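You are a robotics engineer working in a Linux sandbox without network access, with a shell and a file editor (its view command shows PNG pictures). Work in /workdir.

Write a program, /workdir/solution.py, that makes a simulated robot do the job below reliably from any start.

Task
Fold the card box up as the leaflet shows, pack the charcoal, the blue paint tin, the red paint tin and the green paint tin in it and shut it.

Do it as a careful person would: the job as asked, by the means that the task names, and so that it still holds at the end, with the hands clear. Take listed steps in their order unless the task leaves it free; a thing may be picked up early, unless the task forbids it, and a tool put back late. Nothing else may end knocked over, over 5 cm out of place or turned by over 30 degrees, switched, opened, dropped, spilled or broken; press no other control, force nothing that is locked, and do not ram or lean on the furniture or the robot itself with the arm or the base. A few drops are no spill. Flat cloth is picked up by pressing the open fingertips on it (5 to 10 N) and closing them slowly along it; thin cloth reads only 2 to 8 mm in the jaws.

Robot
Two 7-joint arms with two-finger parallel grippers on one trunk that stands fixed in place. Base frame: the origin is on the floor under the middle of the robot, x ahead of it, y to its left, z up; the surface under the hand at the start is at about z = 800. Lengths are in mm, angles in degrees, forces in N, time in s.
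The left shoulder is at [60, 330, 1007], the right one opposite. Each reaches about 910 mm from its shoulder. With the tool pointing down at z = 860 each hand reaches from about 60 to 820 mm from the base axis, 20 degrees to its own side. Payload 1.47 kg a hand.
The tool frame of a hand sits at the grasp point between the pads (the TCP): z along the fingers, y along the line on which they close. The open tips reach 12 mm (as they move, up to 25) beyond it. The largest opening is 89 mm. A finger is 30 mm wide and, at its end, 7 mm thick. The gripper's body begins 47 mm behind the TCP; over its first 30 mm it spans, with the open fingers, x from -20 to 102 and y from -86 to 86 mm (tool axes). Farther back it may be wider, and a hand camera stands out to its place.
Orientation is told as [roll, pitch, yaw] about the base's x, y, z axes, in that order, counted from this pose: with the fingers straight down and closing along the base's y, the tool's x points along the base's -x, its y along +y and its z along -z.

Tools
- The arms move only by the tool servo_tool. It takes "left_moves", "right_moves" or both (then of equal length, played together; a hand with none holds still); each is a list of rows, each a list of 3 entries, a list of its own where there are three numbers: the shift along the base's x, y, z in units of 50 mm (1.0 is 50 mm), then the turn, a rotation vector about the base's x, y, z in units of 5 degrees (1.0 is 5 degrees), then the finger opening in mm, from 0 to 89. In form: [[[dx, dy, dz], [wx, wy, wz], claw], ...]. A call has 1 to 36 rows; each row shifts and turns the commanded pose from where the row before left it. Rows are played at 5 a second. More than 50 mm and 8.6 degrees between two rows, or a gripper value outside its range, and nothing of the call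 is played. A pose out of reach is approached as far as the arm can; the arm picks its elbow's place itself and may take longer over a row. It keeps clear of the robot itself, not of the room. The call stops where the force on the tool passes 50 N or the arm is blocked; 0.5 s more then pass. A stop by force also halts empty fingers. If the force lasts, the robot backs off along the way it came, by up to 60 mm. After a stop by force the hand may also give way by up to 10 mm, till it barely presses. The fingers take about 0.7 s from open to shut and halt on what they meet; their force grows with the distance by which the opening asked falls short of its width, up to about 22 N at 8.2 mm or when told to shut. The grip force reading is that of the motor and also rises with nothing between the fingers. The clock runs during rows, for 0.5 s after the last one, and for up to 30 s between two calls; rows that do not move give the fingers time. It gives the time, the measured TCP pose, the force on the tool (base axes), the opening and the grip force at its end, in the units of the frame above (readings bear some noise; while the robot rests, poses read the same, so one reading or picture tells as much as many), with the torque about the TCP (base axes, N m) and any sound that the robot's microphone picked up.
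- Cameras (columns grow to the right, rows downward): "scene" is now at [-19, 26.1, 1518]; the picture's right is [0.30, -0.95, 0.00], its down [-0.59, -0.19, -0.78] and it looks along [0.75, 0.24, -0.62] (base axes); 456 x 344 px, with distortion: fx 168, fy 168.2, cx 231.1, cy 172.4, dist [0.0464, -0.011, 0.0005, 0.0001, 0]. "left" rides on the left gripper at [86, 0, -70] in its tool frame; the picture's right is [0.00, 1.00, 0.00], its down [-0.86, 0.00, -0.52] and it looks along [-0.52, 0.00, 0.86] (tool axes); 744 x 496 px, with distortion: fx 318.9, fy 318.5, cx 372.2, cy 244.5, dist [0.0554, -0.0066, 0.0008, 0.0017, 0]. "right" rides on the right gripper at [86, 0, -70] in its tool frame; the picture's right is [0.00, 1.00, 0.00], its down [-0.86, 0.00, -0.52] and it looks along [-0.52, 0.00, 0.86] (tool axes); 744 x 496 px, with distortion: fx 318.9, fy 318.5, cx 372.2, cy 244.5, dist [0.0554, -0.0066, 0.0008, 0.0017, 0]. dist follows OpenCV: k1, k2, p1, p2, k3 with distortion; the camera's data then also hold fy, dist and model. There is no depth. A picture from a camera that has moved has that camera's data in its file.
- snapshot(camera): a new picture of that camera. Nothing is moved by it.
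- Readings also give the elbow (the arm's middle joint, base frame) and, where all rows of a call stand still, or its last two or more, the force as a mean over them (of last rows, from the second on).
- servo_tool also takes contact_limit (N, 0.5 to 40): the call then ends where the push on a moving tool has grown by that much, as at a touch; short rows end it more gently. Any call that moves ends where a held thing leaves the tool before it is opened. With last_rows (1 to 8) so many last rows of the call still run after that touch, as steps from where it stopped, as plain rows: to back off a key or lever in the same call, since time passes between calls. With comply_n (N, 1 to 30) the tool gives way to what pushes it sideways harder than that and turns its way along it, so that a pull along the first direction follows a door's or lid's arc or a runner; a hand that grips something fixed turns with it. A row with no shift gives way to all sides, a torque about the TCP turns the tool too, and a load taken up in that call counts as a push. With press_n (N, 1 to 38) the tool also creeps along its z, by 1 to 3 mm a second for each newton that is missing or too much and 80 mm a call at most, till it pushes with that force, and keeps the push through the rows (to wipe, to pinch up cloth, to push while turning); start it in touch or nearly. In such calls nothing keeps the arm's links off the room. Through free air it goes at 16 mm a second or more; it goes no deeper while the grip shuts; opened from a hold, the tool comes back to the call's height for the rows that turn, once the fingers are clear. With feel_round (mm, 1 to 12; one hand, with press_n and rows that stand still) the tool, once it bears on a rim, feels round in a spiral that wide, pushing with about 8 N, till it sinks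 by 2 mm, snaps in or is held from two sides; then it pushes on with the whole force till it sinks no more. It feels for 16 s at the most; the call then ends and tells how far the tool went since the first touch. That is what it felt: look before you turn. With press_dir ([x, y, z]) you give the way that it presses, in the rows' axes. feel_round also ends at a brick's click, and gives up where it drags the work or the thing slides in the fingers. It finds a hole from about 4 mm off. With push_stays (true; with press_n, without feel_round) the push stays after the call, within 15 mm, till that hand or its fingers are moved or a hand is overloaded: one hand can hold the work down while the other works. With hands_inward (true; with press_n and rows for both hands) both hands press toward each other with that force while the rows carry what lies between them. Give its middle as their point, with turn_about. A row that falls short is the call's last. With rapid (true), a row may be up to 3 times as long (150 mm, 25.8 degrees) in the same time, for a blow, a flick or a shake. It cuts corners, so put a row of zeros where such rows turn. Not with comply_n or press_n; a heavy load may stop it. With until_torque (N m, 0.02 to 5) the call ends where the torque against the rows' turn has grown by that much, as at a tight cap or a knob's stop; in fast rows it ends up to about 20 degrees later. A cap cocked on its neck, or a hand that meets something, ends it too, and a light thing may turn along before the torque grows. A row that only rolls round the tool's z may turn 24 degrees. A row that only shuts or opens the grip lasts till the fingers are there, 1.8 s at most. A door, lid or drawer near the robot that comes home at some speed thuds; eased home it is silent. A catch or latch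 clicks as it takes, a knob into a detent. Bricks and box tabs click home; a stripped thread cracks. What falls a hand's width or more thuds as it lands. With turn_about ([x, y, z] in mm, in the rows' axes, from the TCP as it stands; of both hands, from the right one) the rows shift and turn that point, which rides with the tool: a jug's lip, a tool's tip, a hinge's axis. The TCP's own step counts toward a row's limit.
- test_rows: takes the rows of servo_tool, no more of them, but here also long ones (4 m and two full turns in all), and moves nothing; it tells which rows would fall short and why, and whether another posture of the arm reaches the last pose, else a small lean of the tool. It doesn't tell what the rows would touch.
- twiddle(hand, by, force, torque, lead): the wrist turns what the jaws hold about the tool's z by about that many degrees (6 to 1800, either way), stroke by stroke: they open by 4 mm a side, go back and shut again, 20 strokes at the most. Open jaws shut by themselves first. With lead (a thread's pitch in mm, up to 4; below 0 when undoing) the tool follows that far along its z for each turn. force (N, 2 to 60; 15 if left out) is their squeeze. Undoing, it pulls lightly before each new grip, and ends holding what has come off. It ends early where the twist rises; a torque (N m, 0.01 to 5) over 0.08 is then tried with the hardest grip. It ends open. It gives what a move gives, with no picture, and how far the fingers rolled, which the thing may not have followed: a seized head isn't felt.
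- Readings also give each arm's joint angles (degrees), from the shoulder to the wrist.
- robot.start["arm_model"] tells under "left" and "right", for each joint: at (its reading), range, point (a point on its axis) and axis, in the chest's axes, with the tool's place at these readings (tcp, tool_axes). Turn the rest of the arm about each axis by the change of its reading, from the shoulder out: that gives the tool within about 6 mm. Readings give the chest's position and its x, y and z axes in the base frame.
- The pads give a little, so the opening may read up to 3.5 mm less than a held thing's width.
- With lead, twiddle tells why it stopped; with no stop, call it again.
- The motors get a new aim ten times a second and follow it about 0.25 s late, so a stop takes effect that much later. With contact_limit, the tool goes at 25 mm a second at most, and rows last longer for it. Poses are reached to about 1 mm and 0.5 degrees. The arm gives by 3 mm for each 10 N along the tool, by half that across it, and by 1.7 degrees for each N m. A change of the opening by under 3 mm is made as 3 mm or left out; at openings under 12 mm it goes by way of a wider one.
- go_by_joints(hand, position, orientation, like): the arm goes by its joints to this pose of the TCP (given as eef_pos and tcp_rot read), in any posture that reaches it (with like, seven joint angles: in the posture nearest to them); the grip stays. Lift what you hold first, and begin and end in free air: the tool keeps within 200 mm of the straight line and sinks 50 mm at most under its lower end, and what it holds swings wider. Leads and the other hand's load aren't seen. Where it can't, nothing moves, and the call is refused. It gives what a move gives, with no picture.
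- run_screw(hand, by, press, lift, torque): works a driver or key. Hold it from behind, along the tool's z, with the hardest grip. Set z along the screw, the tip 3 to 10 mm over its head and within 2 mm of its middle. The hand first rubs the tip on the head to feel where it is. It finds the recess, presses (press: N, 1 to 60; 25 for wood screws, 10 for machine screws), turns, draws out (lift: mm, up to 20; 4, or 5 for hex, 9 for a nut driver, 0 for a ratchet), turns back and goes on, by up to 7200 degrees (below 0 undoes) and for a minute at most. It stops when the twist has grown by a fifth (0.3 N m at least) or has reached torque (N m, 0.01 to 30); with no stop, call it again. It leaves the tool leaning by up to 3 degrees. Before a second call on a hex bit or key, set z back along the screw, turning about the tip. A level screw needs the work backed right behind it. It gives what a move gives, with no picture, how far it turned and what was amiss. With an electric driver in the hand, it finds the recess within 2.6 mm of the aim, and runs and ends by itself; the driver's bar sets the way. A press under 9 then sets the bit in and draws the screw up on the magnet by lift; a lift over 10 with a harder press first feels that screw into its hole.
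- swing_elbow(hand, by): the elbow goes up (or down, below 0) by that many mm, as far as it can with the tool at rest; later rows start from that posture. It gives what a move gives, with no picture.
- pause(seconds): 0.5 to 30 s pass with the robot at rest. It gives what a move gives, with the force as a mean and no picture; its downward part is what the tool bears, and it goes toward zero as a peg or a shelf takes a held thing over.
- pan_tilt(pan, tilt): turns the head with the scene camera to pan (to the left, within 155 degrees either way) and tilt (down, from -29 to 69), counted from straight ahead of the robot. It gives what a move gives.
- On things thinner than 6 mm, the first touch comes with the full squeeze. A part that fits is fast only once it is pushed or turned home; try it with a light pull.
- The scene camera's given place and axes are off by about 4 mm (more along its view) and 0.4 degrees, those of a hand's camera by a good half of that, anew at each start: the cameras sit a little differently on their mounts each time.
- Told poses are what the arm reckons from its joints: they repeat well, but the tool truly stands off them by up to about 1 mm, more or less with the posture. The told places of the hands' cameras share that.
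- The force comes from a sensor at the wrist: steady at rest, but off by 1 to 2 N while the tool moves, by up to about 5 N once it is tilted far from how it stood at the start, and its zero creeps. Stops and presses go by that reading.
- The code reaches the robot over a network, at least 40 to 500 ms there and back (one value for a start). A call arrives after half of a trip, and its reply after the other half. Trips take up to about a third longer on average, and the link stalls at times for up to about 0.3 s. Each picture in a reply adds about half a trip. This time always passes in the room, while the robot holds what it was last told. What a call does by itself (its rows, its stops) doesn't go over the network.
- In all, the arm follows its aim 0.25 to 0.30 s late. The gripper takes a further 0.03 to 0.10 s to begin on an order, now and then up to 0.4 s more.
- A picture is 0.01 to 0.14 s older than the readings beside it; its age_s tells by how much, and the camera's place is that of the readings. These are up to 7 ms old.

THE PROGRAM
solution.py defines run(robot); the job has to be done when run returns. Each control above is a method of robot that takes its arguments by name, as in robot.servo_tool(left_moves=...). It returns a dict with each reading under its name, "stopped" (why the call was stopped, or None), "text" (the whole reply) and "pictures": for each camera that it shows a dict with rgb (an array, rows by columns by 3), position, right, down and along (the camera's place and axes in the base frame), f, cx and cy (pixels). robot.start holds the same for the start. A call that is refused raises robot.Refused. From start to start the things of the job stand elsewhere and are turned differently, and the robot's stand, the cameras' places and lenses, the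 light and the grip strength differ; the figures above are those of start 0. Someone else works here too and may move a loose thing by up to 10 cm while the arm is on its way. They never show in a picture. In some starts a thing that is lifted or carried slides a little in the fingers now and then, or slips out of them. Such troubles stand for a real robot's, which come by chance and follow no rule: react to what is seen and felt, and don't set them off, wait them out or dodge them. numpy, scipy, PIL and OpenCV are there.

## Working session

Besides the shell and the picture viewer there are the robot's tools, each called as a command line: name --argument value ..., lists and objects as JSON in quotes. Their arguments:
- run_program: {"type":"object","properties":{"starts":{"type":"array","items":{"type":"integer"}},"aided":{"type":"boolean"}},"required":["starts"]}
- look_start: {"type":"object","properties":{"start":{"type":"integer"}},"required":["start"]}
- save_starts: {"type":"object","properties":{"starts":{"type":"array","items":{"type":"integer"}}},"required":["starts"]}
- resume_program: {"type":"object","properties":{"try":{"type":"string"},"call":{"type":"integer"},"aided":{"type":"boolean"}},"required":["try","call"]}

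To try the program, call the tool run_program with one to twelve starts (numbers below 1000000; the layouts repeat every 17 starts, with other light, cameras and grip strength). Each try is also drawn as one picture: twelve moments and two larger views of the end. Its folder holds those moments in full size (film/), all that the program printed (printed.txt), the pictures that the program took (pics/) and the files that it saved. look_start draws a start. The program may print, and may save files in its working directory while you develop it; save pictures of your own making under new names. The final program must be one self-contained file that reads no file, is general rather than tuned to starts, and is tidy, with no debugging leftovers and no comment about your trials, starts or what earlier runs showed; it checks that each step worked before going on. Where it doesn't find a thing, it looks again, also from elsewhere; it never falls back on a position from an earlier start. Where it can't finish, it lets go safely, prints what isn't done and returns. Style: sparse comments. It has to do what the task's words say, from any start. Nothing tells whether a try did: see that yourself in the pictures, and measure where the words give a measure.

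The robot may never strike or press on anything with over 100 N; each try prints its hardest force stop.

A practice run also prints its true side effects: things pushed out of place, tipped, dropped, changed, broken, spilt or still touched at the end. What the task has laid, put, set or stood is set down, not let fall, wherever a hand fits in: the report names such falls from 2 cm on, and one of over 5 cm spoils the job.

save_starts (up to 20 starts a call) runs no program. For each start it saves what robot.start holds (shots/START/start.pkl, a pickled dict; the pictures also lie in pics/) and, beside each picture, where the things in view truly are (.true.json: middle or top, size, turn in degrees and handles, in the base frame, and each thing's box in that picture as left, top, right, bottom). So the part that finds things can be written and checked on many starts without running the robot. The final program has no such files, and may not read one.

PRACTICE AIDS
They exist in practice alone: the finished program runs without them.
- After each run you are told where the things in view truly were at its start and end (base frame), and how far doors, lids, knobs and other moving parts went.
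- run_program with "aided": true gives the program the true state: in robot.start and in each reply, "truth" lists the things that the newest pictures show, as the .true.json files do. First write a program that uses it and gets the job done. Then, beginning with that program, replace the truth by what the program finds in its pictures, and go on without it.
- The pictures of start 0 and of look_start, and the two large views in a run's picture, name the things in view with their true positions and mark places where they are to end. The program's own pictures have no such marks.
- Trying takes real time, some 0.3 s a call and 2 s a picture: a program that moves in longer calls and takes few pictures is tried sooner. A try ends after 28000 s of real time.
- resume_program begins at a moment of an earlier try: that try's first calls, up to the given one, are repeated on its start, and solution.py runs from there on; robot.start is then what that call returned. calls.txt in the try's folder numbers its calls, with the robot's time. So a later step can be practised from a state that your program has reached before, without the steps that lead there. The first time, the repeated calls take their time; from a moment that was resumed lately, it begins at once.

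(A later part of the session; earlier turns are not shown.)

```bash
cd /workdir; ls -R runs | head -50; cat runs/002_start0/calls.txt; head -c 3000 runs/002_start0/printed.txt
```

```text
runs:
002_start0

runs/002_start0:
calls.txt
film
film.png
pics
printed.txt
solution.py

runs/002_start0/film:
00_0s.png
01_0s.png
02_7s.png
03_7s.png
04_7s.png
05_13s.png
06_13s.png
07_13s.png
08_13s.png
09_13s.png
10_13s.png
11_13s.png

runs/002_start0/pics:
000_left.json
000_left.png
000_right.json
000_right.png
000_scene.json
000_scene.png
010_scene.json
010_scene.png
1 1.2 s servo_tool
2 3.0 s servo_tool
3 4.6 s servo_tool
4 6.7 s servo_tool
5 8.2 s servo_tool
6 10.2 s servo_tool
7 12.9 s servo_tool
8 13.2 s snapshot
['Refused', '__class__', '__copy__', '__deepcopy__', '__delattr__', '__dict__', '__dir__', '__doc__', '__eq__', '__firstlineno__', '__format__', '__ge__', '__getattr__', '__getattribute__', '__getstate__', '__gt__', '__hash__', '__init__', '__init_subclass__', '__le__', '__lt__', '__module__', '__ne__', '__new__', '__reduce__', '__reduce_ex__', '__repr__', '__setattr__', '__sizeof__', '__static_attributes__', '__str__', '__subclasshook__', '__weakref__', '_answer', '_n', 'start']
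time_s: 1.2
left_eef_pos: [430.2, 330.1, 1120.3]
left_tcp_rot: [-0.3, 15.0, 0.0]
left_ft_force: [0.6, 0.1, -0.6]
left_torque: [-0.03, 0.09, 0.0]
left_grip_width: 88.9
left_gripper_force: 0.1
left_joint angles: [52.6, -10.6, -46.7, 97.4, -5.7, 104.8, -173.3]
left_elbow: [79.0, 368.1, 1301.8]
right_eef_pos: [414.0, -517.8, 1033.3]
right_tcp_rot: [0.0, 0.0, 0.0]
right_ft_force: [0.2, 0.2, -0.2]
right_torque: [-0.03, 0.02, 0.0]
right_grip_width: 88.9
right_gripper_force: 0.0
right_joint angles: [-75.4, -20.9, 40.7, 121.3, 13.9, 75.2, 139.8]
right_elbow: [76.1, -255.9, 1295.1]
left joints allow a turn about the tool's z of: [0.0, -350.0]
chest position: [0.3, -0.1, 1007.1]
chest axes: [[1.0, 0.0, -0.0002], [0.0, 1.0, 0.0001], [0.0002, -0.0001, 1.0]]
head pan, tilt: [17.5, 38.4]
[]
[{'name': 'card box', 'centre': [488.0, 346.0, 801.0], 'size': [183.0, 163.0, 3.0], 'yaw': -11.0, 'tilt': 0, 'foot_top_z': [800.0, 803.0]}, {'name': 'charcoal', 'centre': [700.0, -52.0, 819.0], 'size': [110.0, 36.0, 20.0], 'yaw': 57.0, 'tilt': 0, 'foot_top_z': [809.0, 829.0]}, {'name': 'card box inside', 'top': [488.0, 348.0, 803.0], 'size': [156.0, 126.0], 'yaw': -11.0}, {'name': 'blue paint tin', 'centre': [518.0, 38.0, 819.0], 'size': [48.0, 48.0, 21.0], 'yaw': 44.0, 'tilt': 0, 'foot_top_z': [809.0, 830.0]}, {'name': 'red paint tin', 'centre': [610.0, 57.0, 819.0], 'size': [48.0, 48.0, 21.0], 'yaw': 59.0, 'tilt': 0, 'foot_top_z': [809.0, 830.0]}, {'name': 'green paint tin', 'centre': [618.0, -36.0, 819.0], 'size': [48.0, 48.0, 21.0], 'yaw': 74.0, 'tilt': 0, 'foot_top_z': [809.0, 830.0]}, {'name': 'card box left side', 'centre': [373.0, 369.0, 801.0], 'moves': 'turns', 'axis': [0.19, 0.98, 0.0], 'pivot': [398.0, 364.0, 801.0], 'now': 0.0, 'shut_open': [90.0, 0.0]}, {'name': 'card box front wall',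 'centre': [467.0, 241.0, 801.0], 'moves': 'turns', 'axis': [-0.98, 0.19, 0.0], 'pivot': [472.0, 266.0, 801.0], 'now': -0.0, 'shut_open': [90.0, 0.0]}, {'name': 'card box left front ear', 'centre': [353.0, 264.0, 801.0], 'handles': [[358.0, 239.0, 801.0]], 'moves': 'turns', 'axis': [-0.98, 0.19, 0.0], 'pivot': [357.0, 292.0, 801.0], 'now': -0.0, 'shut_open': [90.0, 0.0]}, {'name': 'card box wall top', 'centre': [462.0, 213.0, 801.0], 'moves': 'turns', 'axis': [-0.98, 0.19, 0.0], 'pivot': [463.0, 216.0, 801.0], 'now': -0.0, 'shut_open': [90.0, 0.0]}, {'name': 'card box back wall', 'centre': [509.0, 452.0, 801.0], 'moves': 'turns', 'axis': [0.98, -0.19, 0.0], 'pivot': [504.0, 427.0, 801.0], 'now': -0.0, 'shu
```

View /workdir/runs/002_start0/film.png

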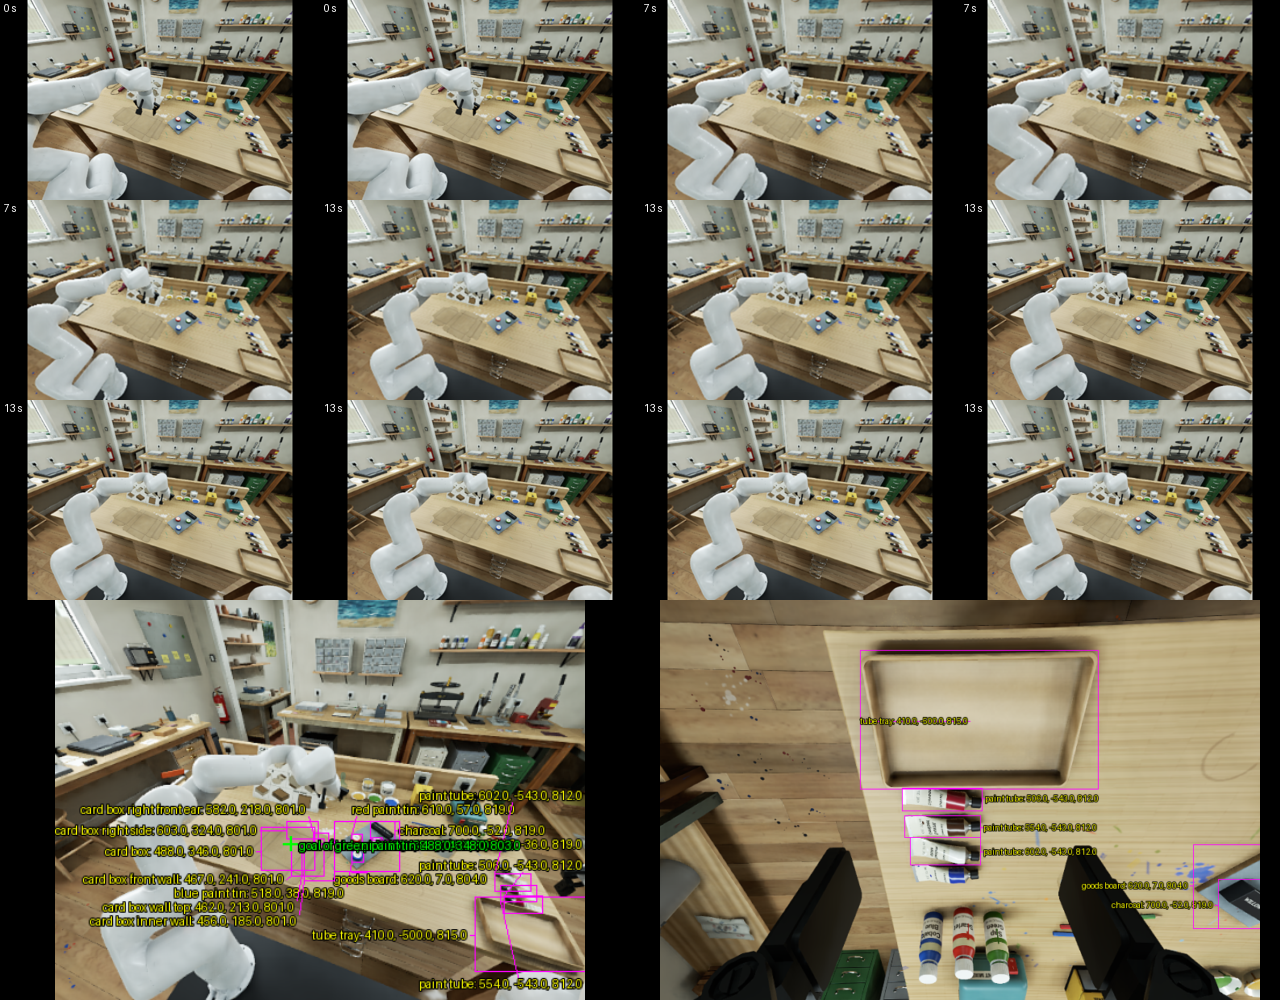

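```bash
cd /workdir; cat > solution.py <<'EOF'
import numpy as np, cv2, pickle, json
from scipy.spatial.transform import Rotation as Rot
R0=np.diag([-1.,1,-1])
def Rof(rpy): return Rot.from_euler('xyz',rpy,degrees=True).as_matrix()@R0
def run(robot):
    st={'r':robot.start}
    log=[]
    def pose(h):
        r=st['r']; return np.array(r[h+'_eef_pos'],float),Rof(r[h+'_tcp_rot'])
    def go(h,p,rpy,g=89):
        p0,Ra=pose(h); Rb=Rof(rpy)
        w=Rot.from_matrix(Rb@Ra.T).as_rotvec(degrees=True); d=np.array(p)-p0
        n=int(max(1,np.ceil(np.linalg.norm(d)/35),np.ceil(np.linalg.norm(w)/7)))
        rows=[[list(d/n/50),list(w/n/5),g]]*n
        st['r']=robot.servo_tool(**{h+'_moves':rows})
        r=robot.snapshot(camera=h); log.append(r)
        print(st['r'][h+'_eef_pos'],st['r'][h+'_tcp_rot'],st['r']['stopped'])
    go('left',[430,330,1120],[0,15,0])
    go('left',[480,330,1000],[0,25,0])
    go('left',[480,500,1000],[0,25,0])
    go('left',[440,200,900],[0,25,0])
    go('left',[560,300,1000],[0,-20,0])
    go('left',[660,300,930],[0,-15,0])
    go('left',[690,400,900],[0,-15,0])
    go('left',[690,230,900],[0,-15,0])
    go('left',[690,400,980],[0,-15,0])
    go('left',[690,230,980],[0,-15,0])
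    go('left',[600,20,950],[0,20,0])
    go('left',[600,20,900],[0,20,0],0)
    pickle.dump(log,open('log.pkl','wb'))
EOF
```

```text
(no output)
```

run_program --starts '[0]' --aided true

```text
start 0: the program ran to its end; ended at 24 s after 24 calls; force stops 0; side effects: none; picture: runs/003_start0/film.png
truly, at the start (base frame, mm): card box middle [488.0, 346.0, 801.0], turned -11.0 degrees; charcoal middle [700.0, -52.0, 819.0], turned 57.0 degrees; card box inside top [488.0, 348.0, 803.0], turned -11.0 degrees; blue paint tin middle [518.0, 38.0, 819.0], turned 44.0 degrees; red paint tin middle [610.0, 57.0, 819.0], turned 59.0 degrees; green paint tin middle [618.0, -36.0, 819.0], turned 74.0 degrees; tube tray middle [410.0, -500.0, 815.0], turned 90.0 degrees; paint tube middle [506.0, -543.0, 812.0], turned 84.0 degrees; paint tube middle [554.0, -543.0, 812.0], turned 95.0 degrees; card box left front ear middle [353.0, 264.0, 801.0], turned to -0.0 degrees (shut 90.0, open 0.0); card box front wall middle [467.0, 241.0, 801.0], turned to -0.0 degrees (shut 90.0, open 0.0); card box wall top middle [462.0, 213.0, 801.0], turned to -0.0 degrees (shut 90.0, open 0.0); card box inner wall middle [456.0, 185.0, 801.0], turned to -0.0 degrees (shut 90.0, open 0.0); paint tube middle [602.0, -543.0, 812.0], turned 84.0 degrees; card box left side middle [373.0, 369.0, 801.0], turned to 0.0 degrees (shut 90.0, open 0.0); paint tube middle [650.0, -543.0, 812.0], turned 96.0 degrees
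truly, at the end (base frame, mm): card box middle [488.0, 346.0, 801.0], turned -11.0 degrees; charcoal middle [700.0, -52.0, 819.0], turned 57.0 degrees; card box inside top [488.0, 348.0, 803.0], turned -11.0 degrees; blue paint tin middle [518.0, 38.0, 819.0], turned 44.0 degrees; red paint tin middle [610.0, 57.0, 819.0], turned 59.0 degrees; green paint tin middle [618.0, -36.0, 819.0], turned 74.0 degrees; goods board middle [620.0, 7.0, 804.0], turned 54.0 degrees; card box right front ear middle [582.0, 218.0, 801.0], turned to -0.0 degrees (shut 90.0, open 0.0); tube tray middle [410.0, -500.0, 815.0], turned 90.0 degrees; paint tube middle [506.0, -543.0, 812.0], turned 84.0 degrees; card box inner wall middle [456.0, 185.0, 801.0], turned to -0.0 degrees (shut 90.0, open 0.0); paint tube middle [554.0, -543.0, 812.0], turned 95.0 degrees; card box wall top middle [462.0, 213.0, 801.0], turned to -0.0 degrees (shut 90.0, open 0.0); card box front wall middle [467.0, 241.0, 801.0], turned to -0.0 degrees (shut 90.0, open 0.0); paint tube middle [602.0, -543.0, 812.0], turned 84.0 degrees; card box right side middle [603.0, 324.0, 801.0], turned to 0.0 degrees (shut 90.0, open 0.0)
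truly, parts that move: card box left front ear turns from 90 (shut) to 0 (open) degrees: -0 at the start, -0 to -0 on the way, -0 at the end; card box front wall turns from 90 (shut) to 0 (open) degrees: -0 at the start, -0 to -0 on the way, -0 at the end; card box wall top turns from 90 (shut) to 0 (open) degrees: -0 at the start, -0 to -0 on the way, -0 at the end; card box inner wall turns from 90 (shut) to 0 (open) degrees: -0 at the start, -0 to -0 on the way, -0 at the end; card box left side turns from 90 (shut) to 0 (open) degrees: 0 at the start, 0 to 0 on the way, 0 at the end; card box back wall turns from 90 (shut) to 0 (open) degrees: -0 at the start, -0 to -0 on the way, -0 at the end; card box right side turns from 90 (shut) to 0 (open) degrees: 0 at the start, 0 to 0 on the way, 0 at the end; card box right front ear turns from 90 (shut) to 0 (open) degrees: -0 at the start, -0 to -0 on the way, -0 at the end
[430.2, 330.1, 1120.3] [-0.3, 15.0, 0.0] None
[479.9, 330.4, 998.8] [0.2, 25.0, 0.2] None
[479.9, 498.6, 1001.0] [0.0, 24.7, -0.1] None
[439.6, 201.3, 899.0] [0.0, 25.4, -0.2] None
[560.2, 299.5, 1000.8] [-0.1, -20.0, 0.0] None
[660.4, 299.0, 929.5] [0.3, -15.1, -0.1] None
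[689.4, 400.1, 899.4] [0.0, -15.0, 0.0] None
[690.5, 229.9, 900.1] [0.1, -15.0, 0.2] None
[689.4, 400.5, 980.5] [-0.1, -15.1, 0.2] None
[689.1, 229.3, 979.8] [-0.2, -14.9, 0.0] None
[619.2, 64.5, 955.9] [-0.1, 12.6, -0.2] None
[618.2, 61.7, 952.3] [-0.1, 13.0, -0.2] None
```

```bash
cd /workdir; ls runs/003_start0 runs/003_start0/pics; python3 -c "
import cv2,glob,numpy as np
fs=sorted(glob.glob('runs/003_start0/pics/*left.png'))[1:]
ims=[cv2.imread(f)[::-1,::-1] for f in fs]
cv2.imwrite('dev/a.png',np.vstack([np.hstack(ims[0:2]),np.hstack(ims[2:4])]))
cv2.imwrite('dev/b.png',np.vstack([np.hstack(ims[4:6]),np.hstack(ims[6:8]),np.hstack(ims[8:10])]))
"
```

```text
runs/003_start0:
calls.txt
film
film.png
log.pkl
pics
printed.txt
solution.py

runs/003_start0/pics:
000_left.json
000_left.png
000_right.json
000_right.png
000_scene.json
000_scene.png
002_left.json
002_left.png
004_left.json
004_left.png
007_left.json
007_left.png
009_left.json
009_left.png
012_left.json
012_left.png
014_left.json
014_left.png
016_left.json
016_left.png
019_left.json
019_left.png
021_left.json
021_left.png
023_left.json
023_left.png
026_left.json
026_left.png
028_left.json
028_left.png
```

View /workdir/dev/a.png

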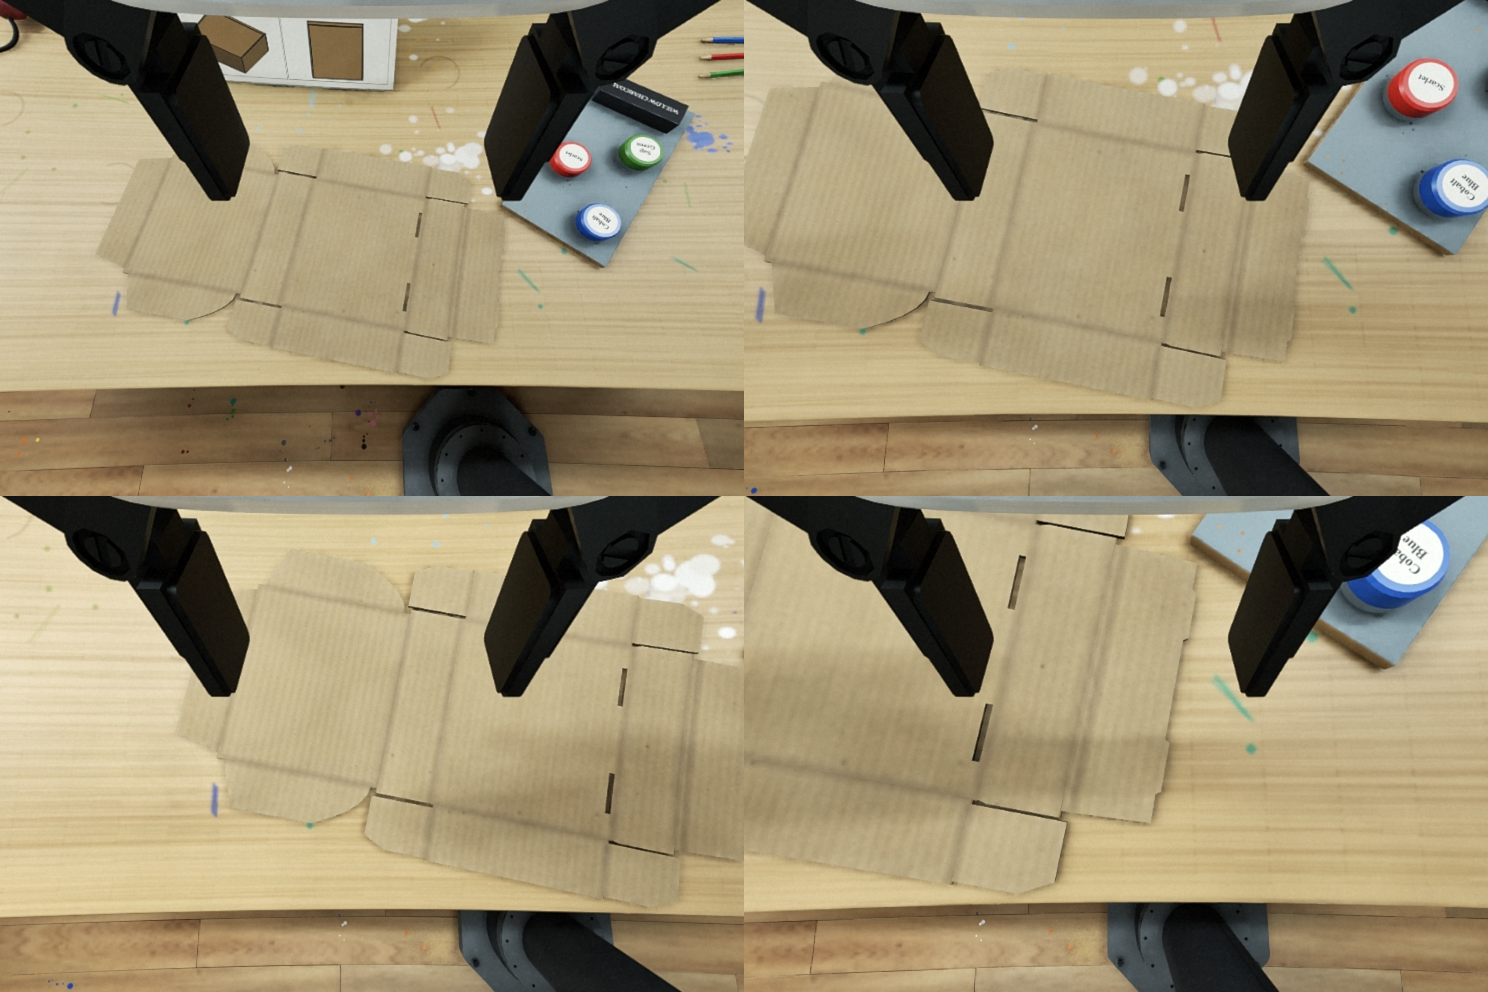

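View /workdir/dev/b.png

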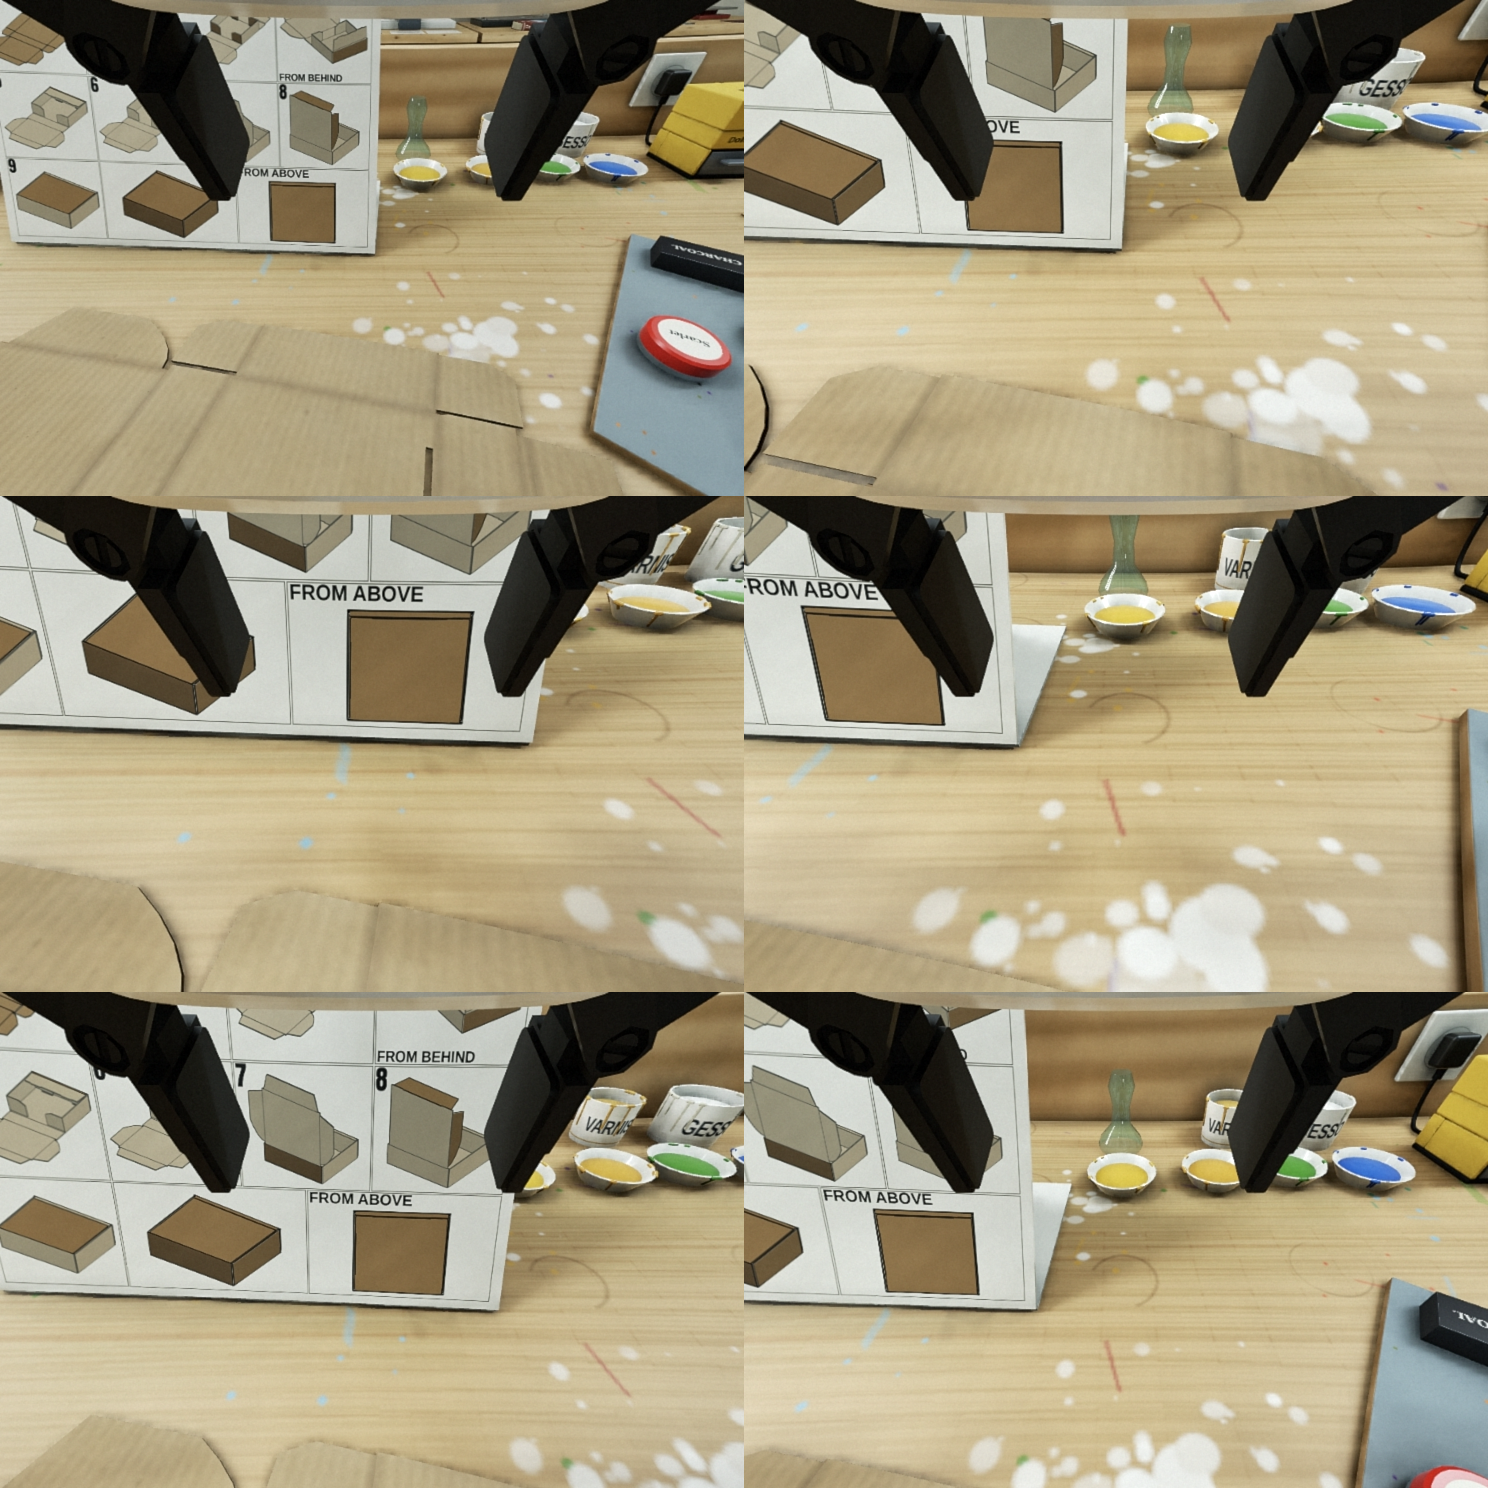

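```bash
cd /workdir; python3 - <<'EOF'
s=open('solution.py').read()
i=s.index("    go('left',[430,330,1120]"); j=s.index("    pickle.dump")
s=s[:i]+"""    go('left',[560,400,1100],[0,-35,0])
    go('left',[680,520,1080],[0,-42,0])
    go('left',[700,400,1080],[0,-42,0])
    go('left',[700,320,1080],[0,-42,0])
    go('left',[700,320,1010],[0,-40,0])
    go('left',[700,420,1010],[0,-40,0])
    go('left',[680,540,1010],[0,-40,0])
"""+s[j:]
open('solution.py','w').write(s)
EOF
```

```text
(no output)
```

run_program --starts '[0]' --aided true

```text
start 0: the program ran to its end; ended at 13 s after 14 calls; force stops 0; side effects: none; picture: runs/004_start0/film.png
truly, at the start (base frame, mm): card box middle [488.0, 346.0, 801.0], turned -11.0 degrees; charcoal middle [700.0, -52.0, 819.0], turned 57.0 degrees; card box inside top [488.0, 348.0, 803.0], turned -11.0 degrees; blue paint tin middle [518.0, 38.0, 819.0], turned 44.0 degrees; red paint tin middle [610.0, 57.0, 819.0], turned 59.0 degrees; green paint tin middle [618.0, -36.0, 819.0], turned 74.0 degrees; tube tray middle [410.0, -500.0, 815.0], turned 90.0 degrees; paint tube middle [506.0, -543.0, 812.0], turned 84.0 degrees; paint tube middle [554.0, -543.0, 812.0], turned 95.0 degrees; card box left front ear middle [353.0, 264.0, 801.0], turned to -0.0 degrees (shut 90.0, open 0.0); card box front wall middle [467.0, 241.0, 801.0], turned to -0.0 degrees (shut 90.0, open 0.0); card box wall top middle [462.0, 213.0, 801.0], turned to -0.0 degrees (shut 90.0, open 0.0); card box inner wall middle [456.0, 185.0, 801.0], turned to -0.0 degrees (shut 90.0, open 0.0); paint tube middle [602.0, -543.0, 812.0], turned 84.0 degrees; card box left side middle [373.0, 369.0, 801.0], turned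 to 0.0 degrees (shut 90.0, open 0.0); paint tube middle [650.0, -543.0, 812.0], turned 96.0 degrees
truly, at the end (base frame, mm): card box middle [488.0, 346.0, 801.0], turned -11.0 degrees; charcoal middle [700.0, -52.0, 819.0], turned 57.0 degrees; card box inside top [488.0, 348.0, 803.0], turned -11.0 degrees; blue paint tin middle [518.0, 38.0, 819.0], turned 44.0 degrees; red paint tin middle [610.0, 57.0, 819.0], turned 59.0 degrees; green paint tin middle [618.0, -36.0, 819.0], turned 74.0 degrees; box leaflet middle [850.0, 499.0, 933.0], turned -93.0 degrees; card box right lid wing middle [634.0, 534.0, 801.0], turned to 0.0 degrees (shut 90.0, open 0.0); tube tray middle [410.0, -500.0, 815.0], turned 90.0 degrees; paint tube middle [506.0, -543.0, 812.0], turned 84.0 degrees; card box right back ear middle [624.0, 429.0, 801.0], turned to 0.0 degrees (shut 90.0, open 0.0); card box lid middle [529.0, 552.0, 801.0], turned to 0.0 degrees (shut 90.0, open 0.0); paint tube middle [554.0, -543.0, 812.0], turned 95.0 degrees; card box lid flap middle [547.0, 647.0, 801.0], turned to 0.0 degrees (shut 90.0, open 0.0); card box back wall middle [509.0, 452.0, 801.0], turned to -0.0 degrees (shut 90.0, open 0.0); paint tube middle [602.0, -543.0, 812.0], turned 84.0 degrees
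truly, parts that move: card box left front ear turns from 90 (shut) to 0 (open) degrees: -0 at the start, -0 to -0 on the way, -0 at the end; card box front wall turns from 90 (shut) to 0 (open) degrees: -0 at the start, -0 to -0 on the way, -0 at the end; card box wall top turns from 90 (shut) to 0 (open) degrees: -0 at the start, -0 to -0 on the way, -0 at the end; card box inner wall turns from 90 (shut) to 0 (open) degrees: -0 at the start, -0 to -0 on the way, -0 at the end; card box left side turns from 90 (shut) to 0 (open) degrees: 0 at the start, 0 to 0 on the way, 0 at the end; card box right back ear turns from 90 (shut) to 0 (open) degrees: 0 at the start, 0 to 0 on the way, 0 at the end; card box back wall turns from 90 (shut) to 0 (open) degrees: -0 at the start, -0 to -0 on the way, -0 at the end; card box right side turns from 90 (shut) to 0 (open) degrees: 0 at the start, 0 to 0 on the way, 0 at the end
[559.6, 400.7, 1100.1] [0.2, -35.0, 0.0] None
[680.3, 520.0, 1079.9] [-0.2, -41.9, 0.2] None
[699.9, 399.6, 1080.5] [0.0, -42.0, 0.1] None
[699.7, 319.7, 1079.5] [-0.1, -42.0, 0.0] None
[700.2, 321.5, 1010.1] [-0.3, -40.1, 0.1] None
[699.6, 420.2, 1009.9] [-0.1, -40.0, 0.0] None
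[680.2, 538.0, 1009.9] [0.5, -40.0, -0.4] None
```

```bash
cd /workdir; python3 -c "
import cv2,glob,numpy as np
fs=sorted(glob.glob('runs/004_start0/pics/*left.png'))[1:]
ims=[cv2.imread(f)[::-1,::-1] for f in fs]
cv2.imwrite('dev/b.png',np.vstack([np.hstack(ims[1:3]),np.hstack(ims[3:5]),np.hstack(ims[5:7])]))
"
```

```text
(no output)
```

View /workdir/dev/b.png

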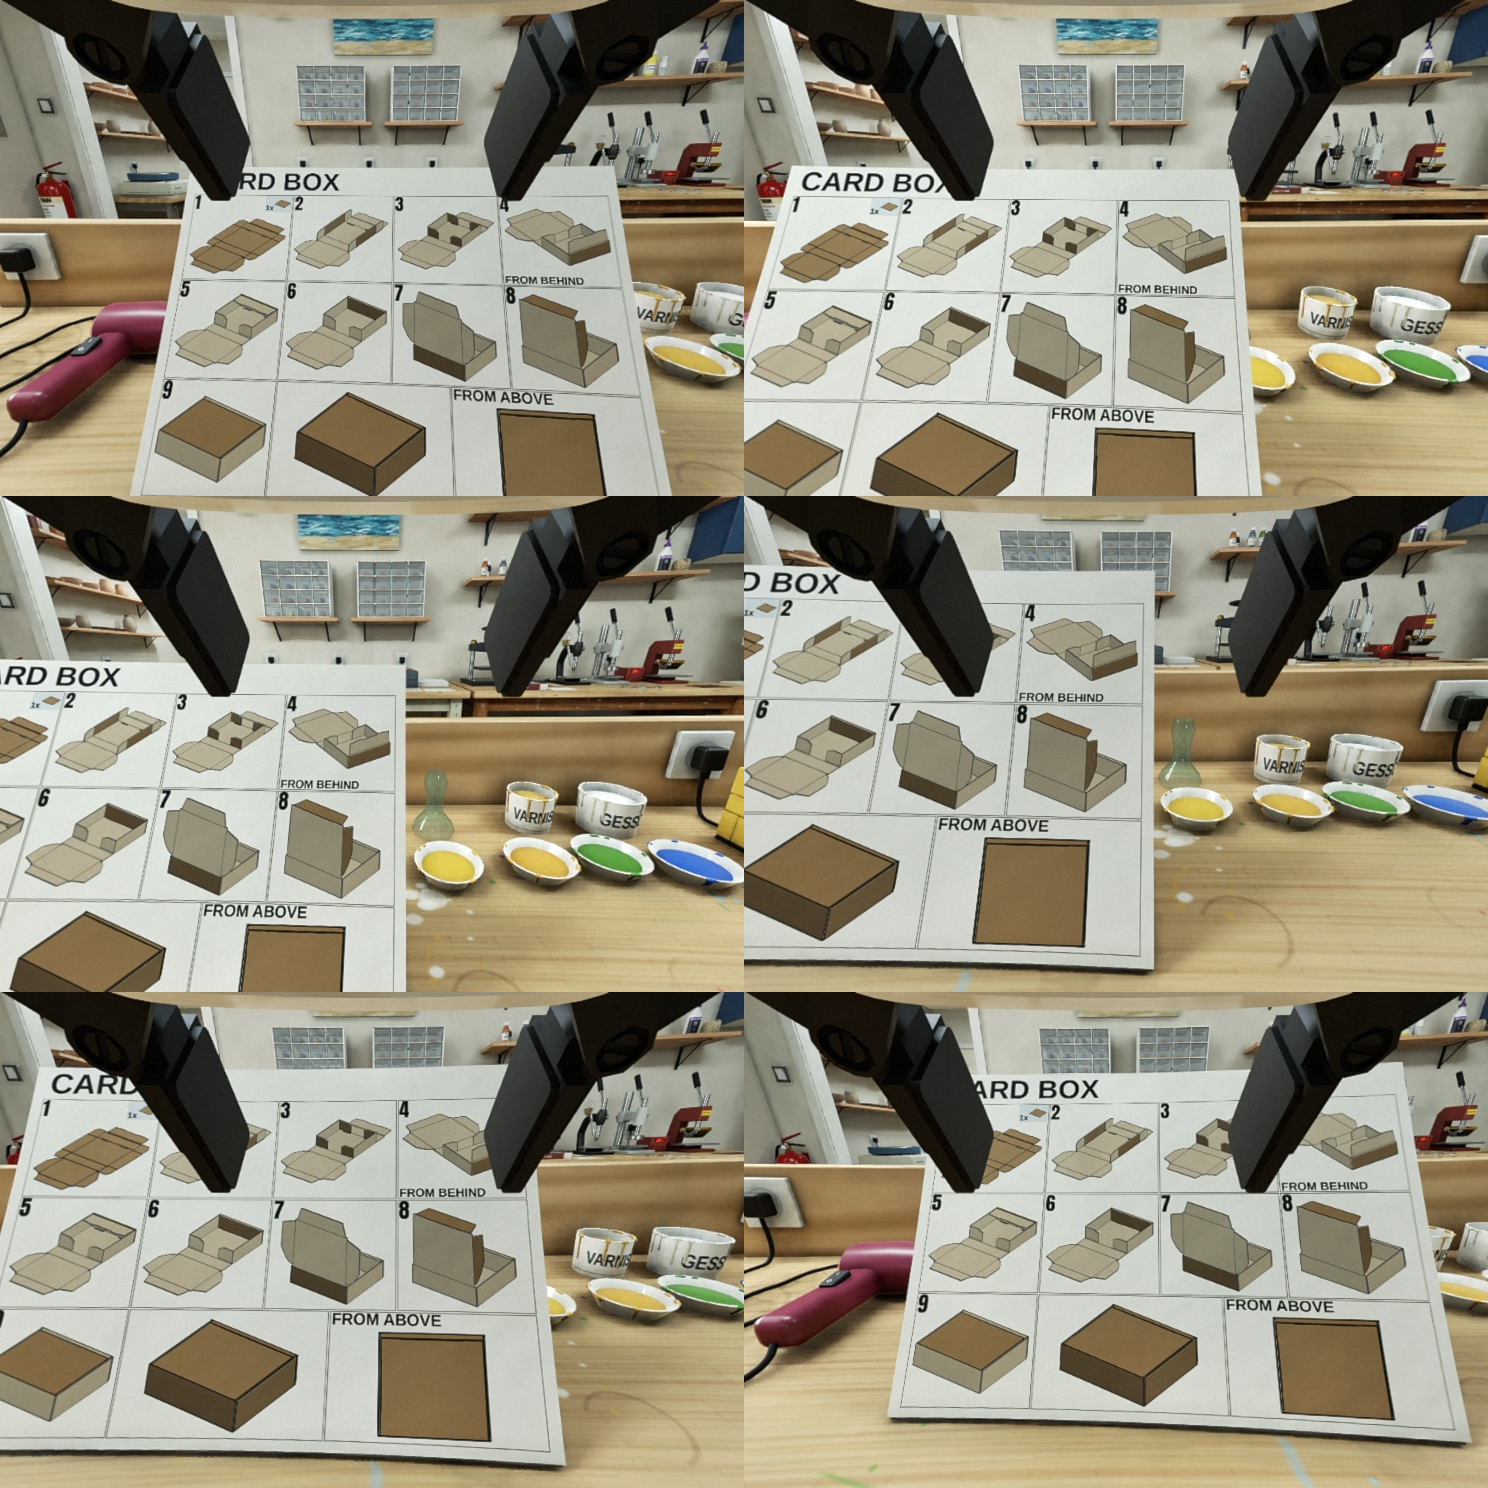

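```bash
cd /workdir; python3 -c "
import cv2,glob,numpy as np
fs=sorted(glob.glob('runs/004_start0/pics/*left.png'))[1:]
im=cv2.imread(fs[2])[::-1,::-1]
cv2.imwrite('dev/b.png',cv2.resize(im[190:410,20:510],None,fx=3,fy=3,interpolation=cv2.INTER_CUBIC))
"
cat > dev/geo.py <<'EOF'
import numpy as np, cv2
def project(cam,P):
    d=np.asarray(P,float)-cam['position']
    z=d@np.asarray(cam['along']); x=(d@np.asarray(cam['right']))/z; y=(d@np.asarray(cam['down']))/z
    k1,k2,p1,p2,k3=cam['dist']; r2=x*x+y*y
    s=1+k1*r2+k2*r2*r2+k3*r2**3
    u=x*s+2*p1*x*y+p2*(r2+2*x*x); v=y*s+p1*(r2+2*y*y)+2*p2*x*y
    uv=np.stack([u*cam['f']+cam['cx'],v*cam['fy']+cam['cy']],-1)
    uv[(z<=1)|(r2>3.5)]=-1e4
    return uv
def ortho(cam,c,yaw,xr,yr,z,s):
    xs=np.arange(xr[0],xr[1],1/s); ys=np.arange(yr[1],yr[0],-1/s)
    X,Y=np.meshgrid(xs,ys); a=np.radians(yaw)
    P=np.stack([c[0]+X*np.cos(a)-Y*np.sin(a),c[1]+X*np.sin(a)+Y*np.cos(a),np.full_like(X,z)],-1)
    uv=project(cam,P).astype(np.float32)
    return cv2.remap(cam['rgb'],uv[...,0],uv[...,1],cv2.INTER_CUBIC)
EOF
python3 -c "
import sys; sys.path.insert(0,'dev')
from geo import *
import pickle,json
log=pickle.load(open('runs/003_start0/log.pkl','rb'))
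out=[]
for k in (1,2):
    cam=log[k]['pictures']['left']
    im=ortho(cam,(488,346),-11,(-160,160),(-200,350),803,2.3)[:,:,::-1].copy()
    for x in range(-150,160,50):
        cv2.line(im,(int((x+160)*2.3),0),(int((x+160)*2.3),12),(0,0,255),1); cv2.putText(im,str(x),(int((x+160)*2.3),25),0,0.4,(0,0,255))
    for y in range(-150,350,50):
        cv2.line(im,(0,int((350-y)*2.3)),(12,int((350-y)*2.3)),(0,0,255),1); cv2.putText(im,str(y),(14,int((350-y)*2.3)),0,0.4,(0,0,255))
    out.append(im)
cv2.imwrite('dev/a.png',np.hstack(out))
th={}
for l in log+pickle.load(open('runs/004_start0/log.pkl','rb')):
    for t in l['truth']: th.setdefault(t['name'],t)
a=np.radians(-11); R=np.array([[np.cos(a),np.sin(a)],[-np.sin(a),np.cos(a)]])
f=lambda p:np.round(R@(np.array(p[:2])-[488,346]),1)
for n,t in th.items():
    if 'pivot' in t: print(n,f(t['centre']),'piv',f(t['pivot']),'h',[f(h) for h in t.get('handles',[])],t['shut_open'])
    else: print(t)
"
```

```text
{'name': 'card box', 'centre': [488.0, 346.0, 801.0], 'size': [183.0, 163.0, 3.0], 'yaw': -11.0, 'tilt': 0, 'foot_top_z': [800.0, 803.0]}
{'name': 'charcoal', 'centre': [700.0, -52.0, 819.0], 'size': [110.0, 36.0, 20.0], 'yaw': 57.0, 'tilt': 0, 'foot_top_z': [809.0, 829.0]}
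{'name': 'card box inside', 'top': [488.0, 348.0, 803.0], 'size': [156.0, 126.0], 'yaw': -11.0}
{'name': 'blue paint tin', 'centre': [518.0, 38.0, 819.0], 'size': [48.0, 48.0, 21.0], 'yaw': 44.0, 'tilt': 0, 'foot_top_z': [809.0, 830.0]}
{'name': 'red paint tin', 'centre': [610.0, 57.0, 819.0], 'size': [48.0, 48.0, 21.0], 'yaw': 59.0, 'tilt': 0, 'foot_top_z': [809.0, 830.0]}
{'name': 'green paint tin', 'centre': [618.0, -36.0, 819.0], 'size': [48.0, 48.0, 21.0], 'yaw': 74.0, 'tilt': 0, 'foot_top_z': [809.0, 830.0]}
{'name': 'tube tray', 'centre': [410.0, -500.0, 815.0], 'size': [220.0, 140.0, 30.0], 'yaw': 90.0, 'tilt': 0, 'foot_top_z': [800.0, 830.0]}
{'name': 'paint tube', 'centre': [506.0, -543.0, 812.0], 'size': [106.0, 38.0, 25.0], 'yaw': 84.0, 'tilt': 0, 'foot_top_z': [800.0, 825.0]}
card box left side [-117.3    0.6] piv [-91.8   0.5] h [] [90.0, 0.0]
card box front wall [  -0.6 -107.1] piv [ -0.4 -81.6] h [] [90.0, 0.0]
card box left front ear [-116.9 -106.3] piv [-118.3  -78. ] h [array([-107.2, -129.8])] [90.0, 0.0]
card box wall top [-1.000e-01 -1.355e+02] piv [   0.3 -132.4] h [] [90.0, 0.0]
card box back wall [  0.4 108.1] piv [ 0.3 82.6] h [] [90.0, 0.0]
card box right side [117.1   0.3] piv [91.6  0.5] h [] [90.0, 0.0]
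card box inner wall [  -0.7 -164.1] piv [  -0.6 -138.7] h [array([  -0.4, -181.4])] [90.0, 0.0]
card box right front ear [ 116.7 -107.7] piv [118.  -77.9] h [array([ 112.9, -129.9])] [90.0, 0.0]
card box lid [  0.9 210. ] piv [  0.5 133.6] h [] [90.0, 0.0]
card box left back ear [-116.7  107.7] piv [-117.2   79.1] h [array([-106.6,  129. ])] [90.0, 0.0]
card box left lid wing [-106.7  213.6] piv [-86.7 210.3] h [array([-121.2,  225. ])] [90.0, 0.0]
card box right lid wing [107.4 212.4] piv [ 87.6 209.6] h [array([122.4, 224.5])] [90.0, 0.0]
card box right back ear [117.7 107.4] piv [118.3  78. ] h [array([113.5, 129. ])] [90.0, 0.0]
card box lid flap [  0.5 306.7] piv [  0.4 286.3] h [array([  0.8, 321. ])] [90.0, 0.0]
{'name': 'box leaflet', 'centre': [850.0, 499.0, 933.0], 'size': [420.0, 193.0, 265.0], 'yaw': -93.0, 'tilt': 0, 'foot_top_z': [800.0, 1065.0]}
{'name': 'goods board', 'centre': [620.0, 7.0, 804.0], 'size': [150.0, 280.0, 9.0], 'yaw': 54.0, 'tilt': 0, 'foot_top_z': [800.0, 809.0]}
```

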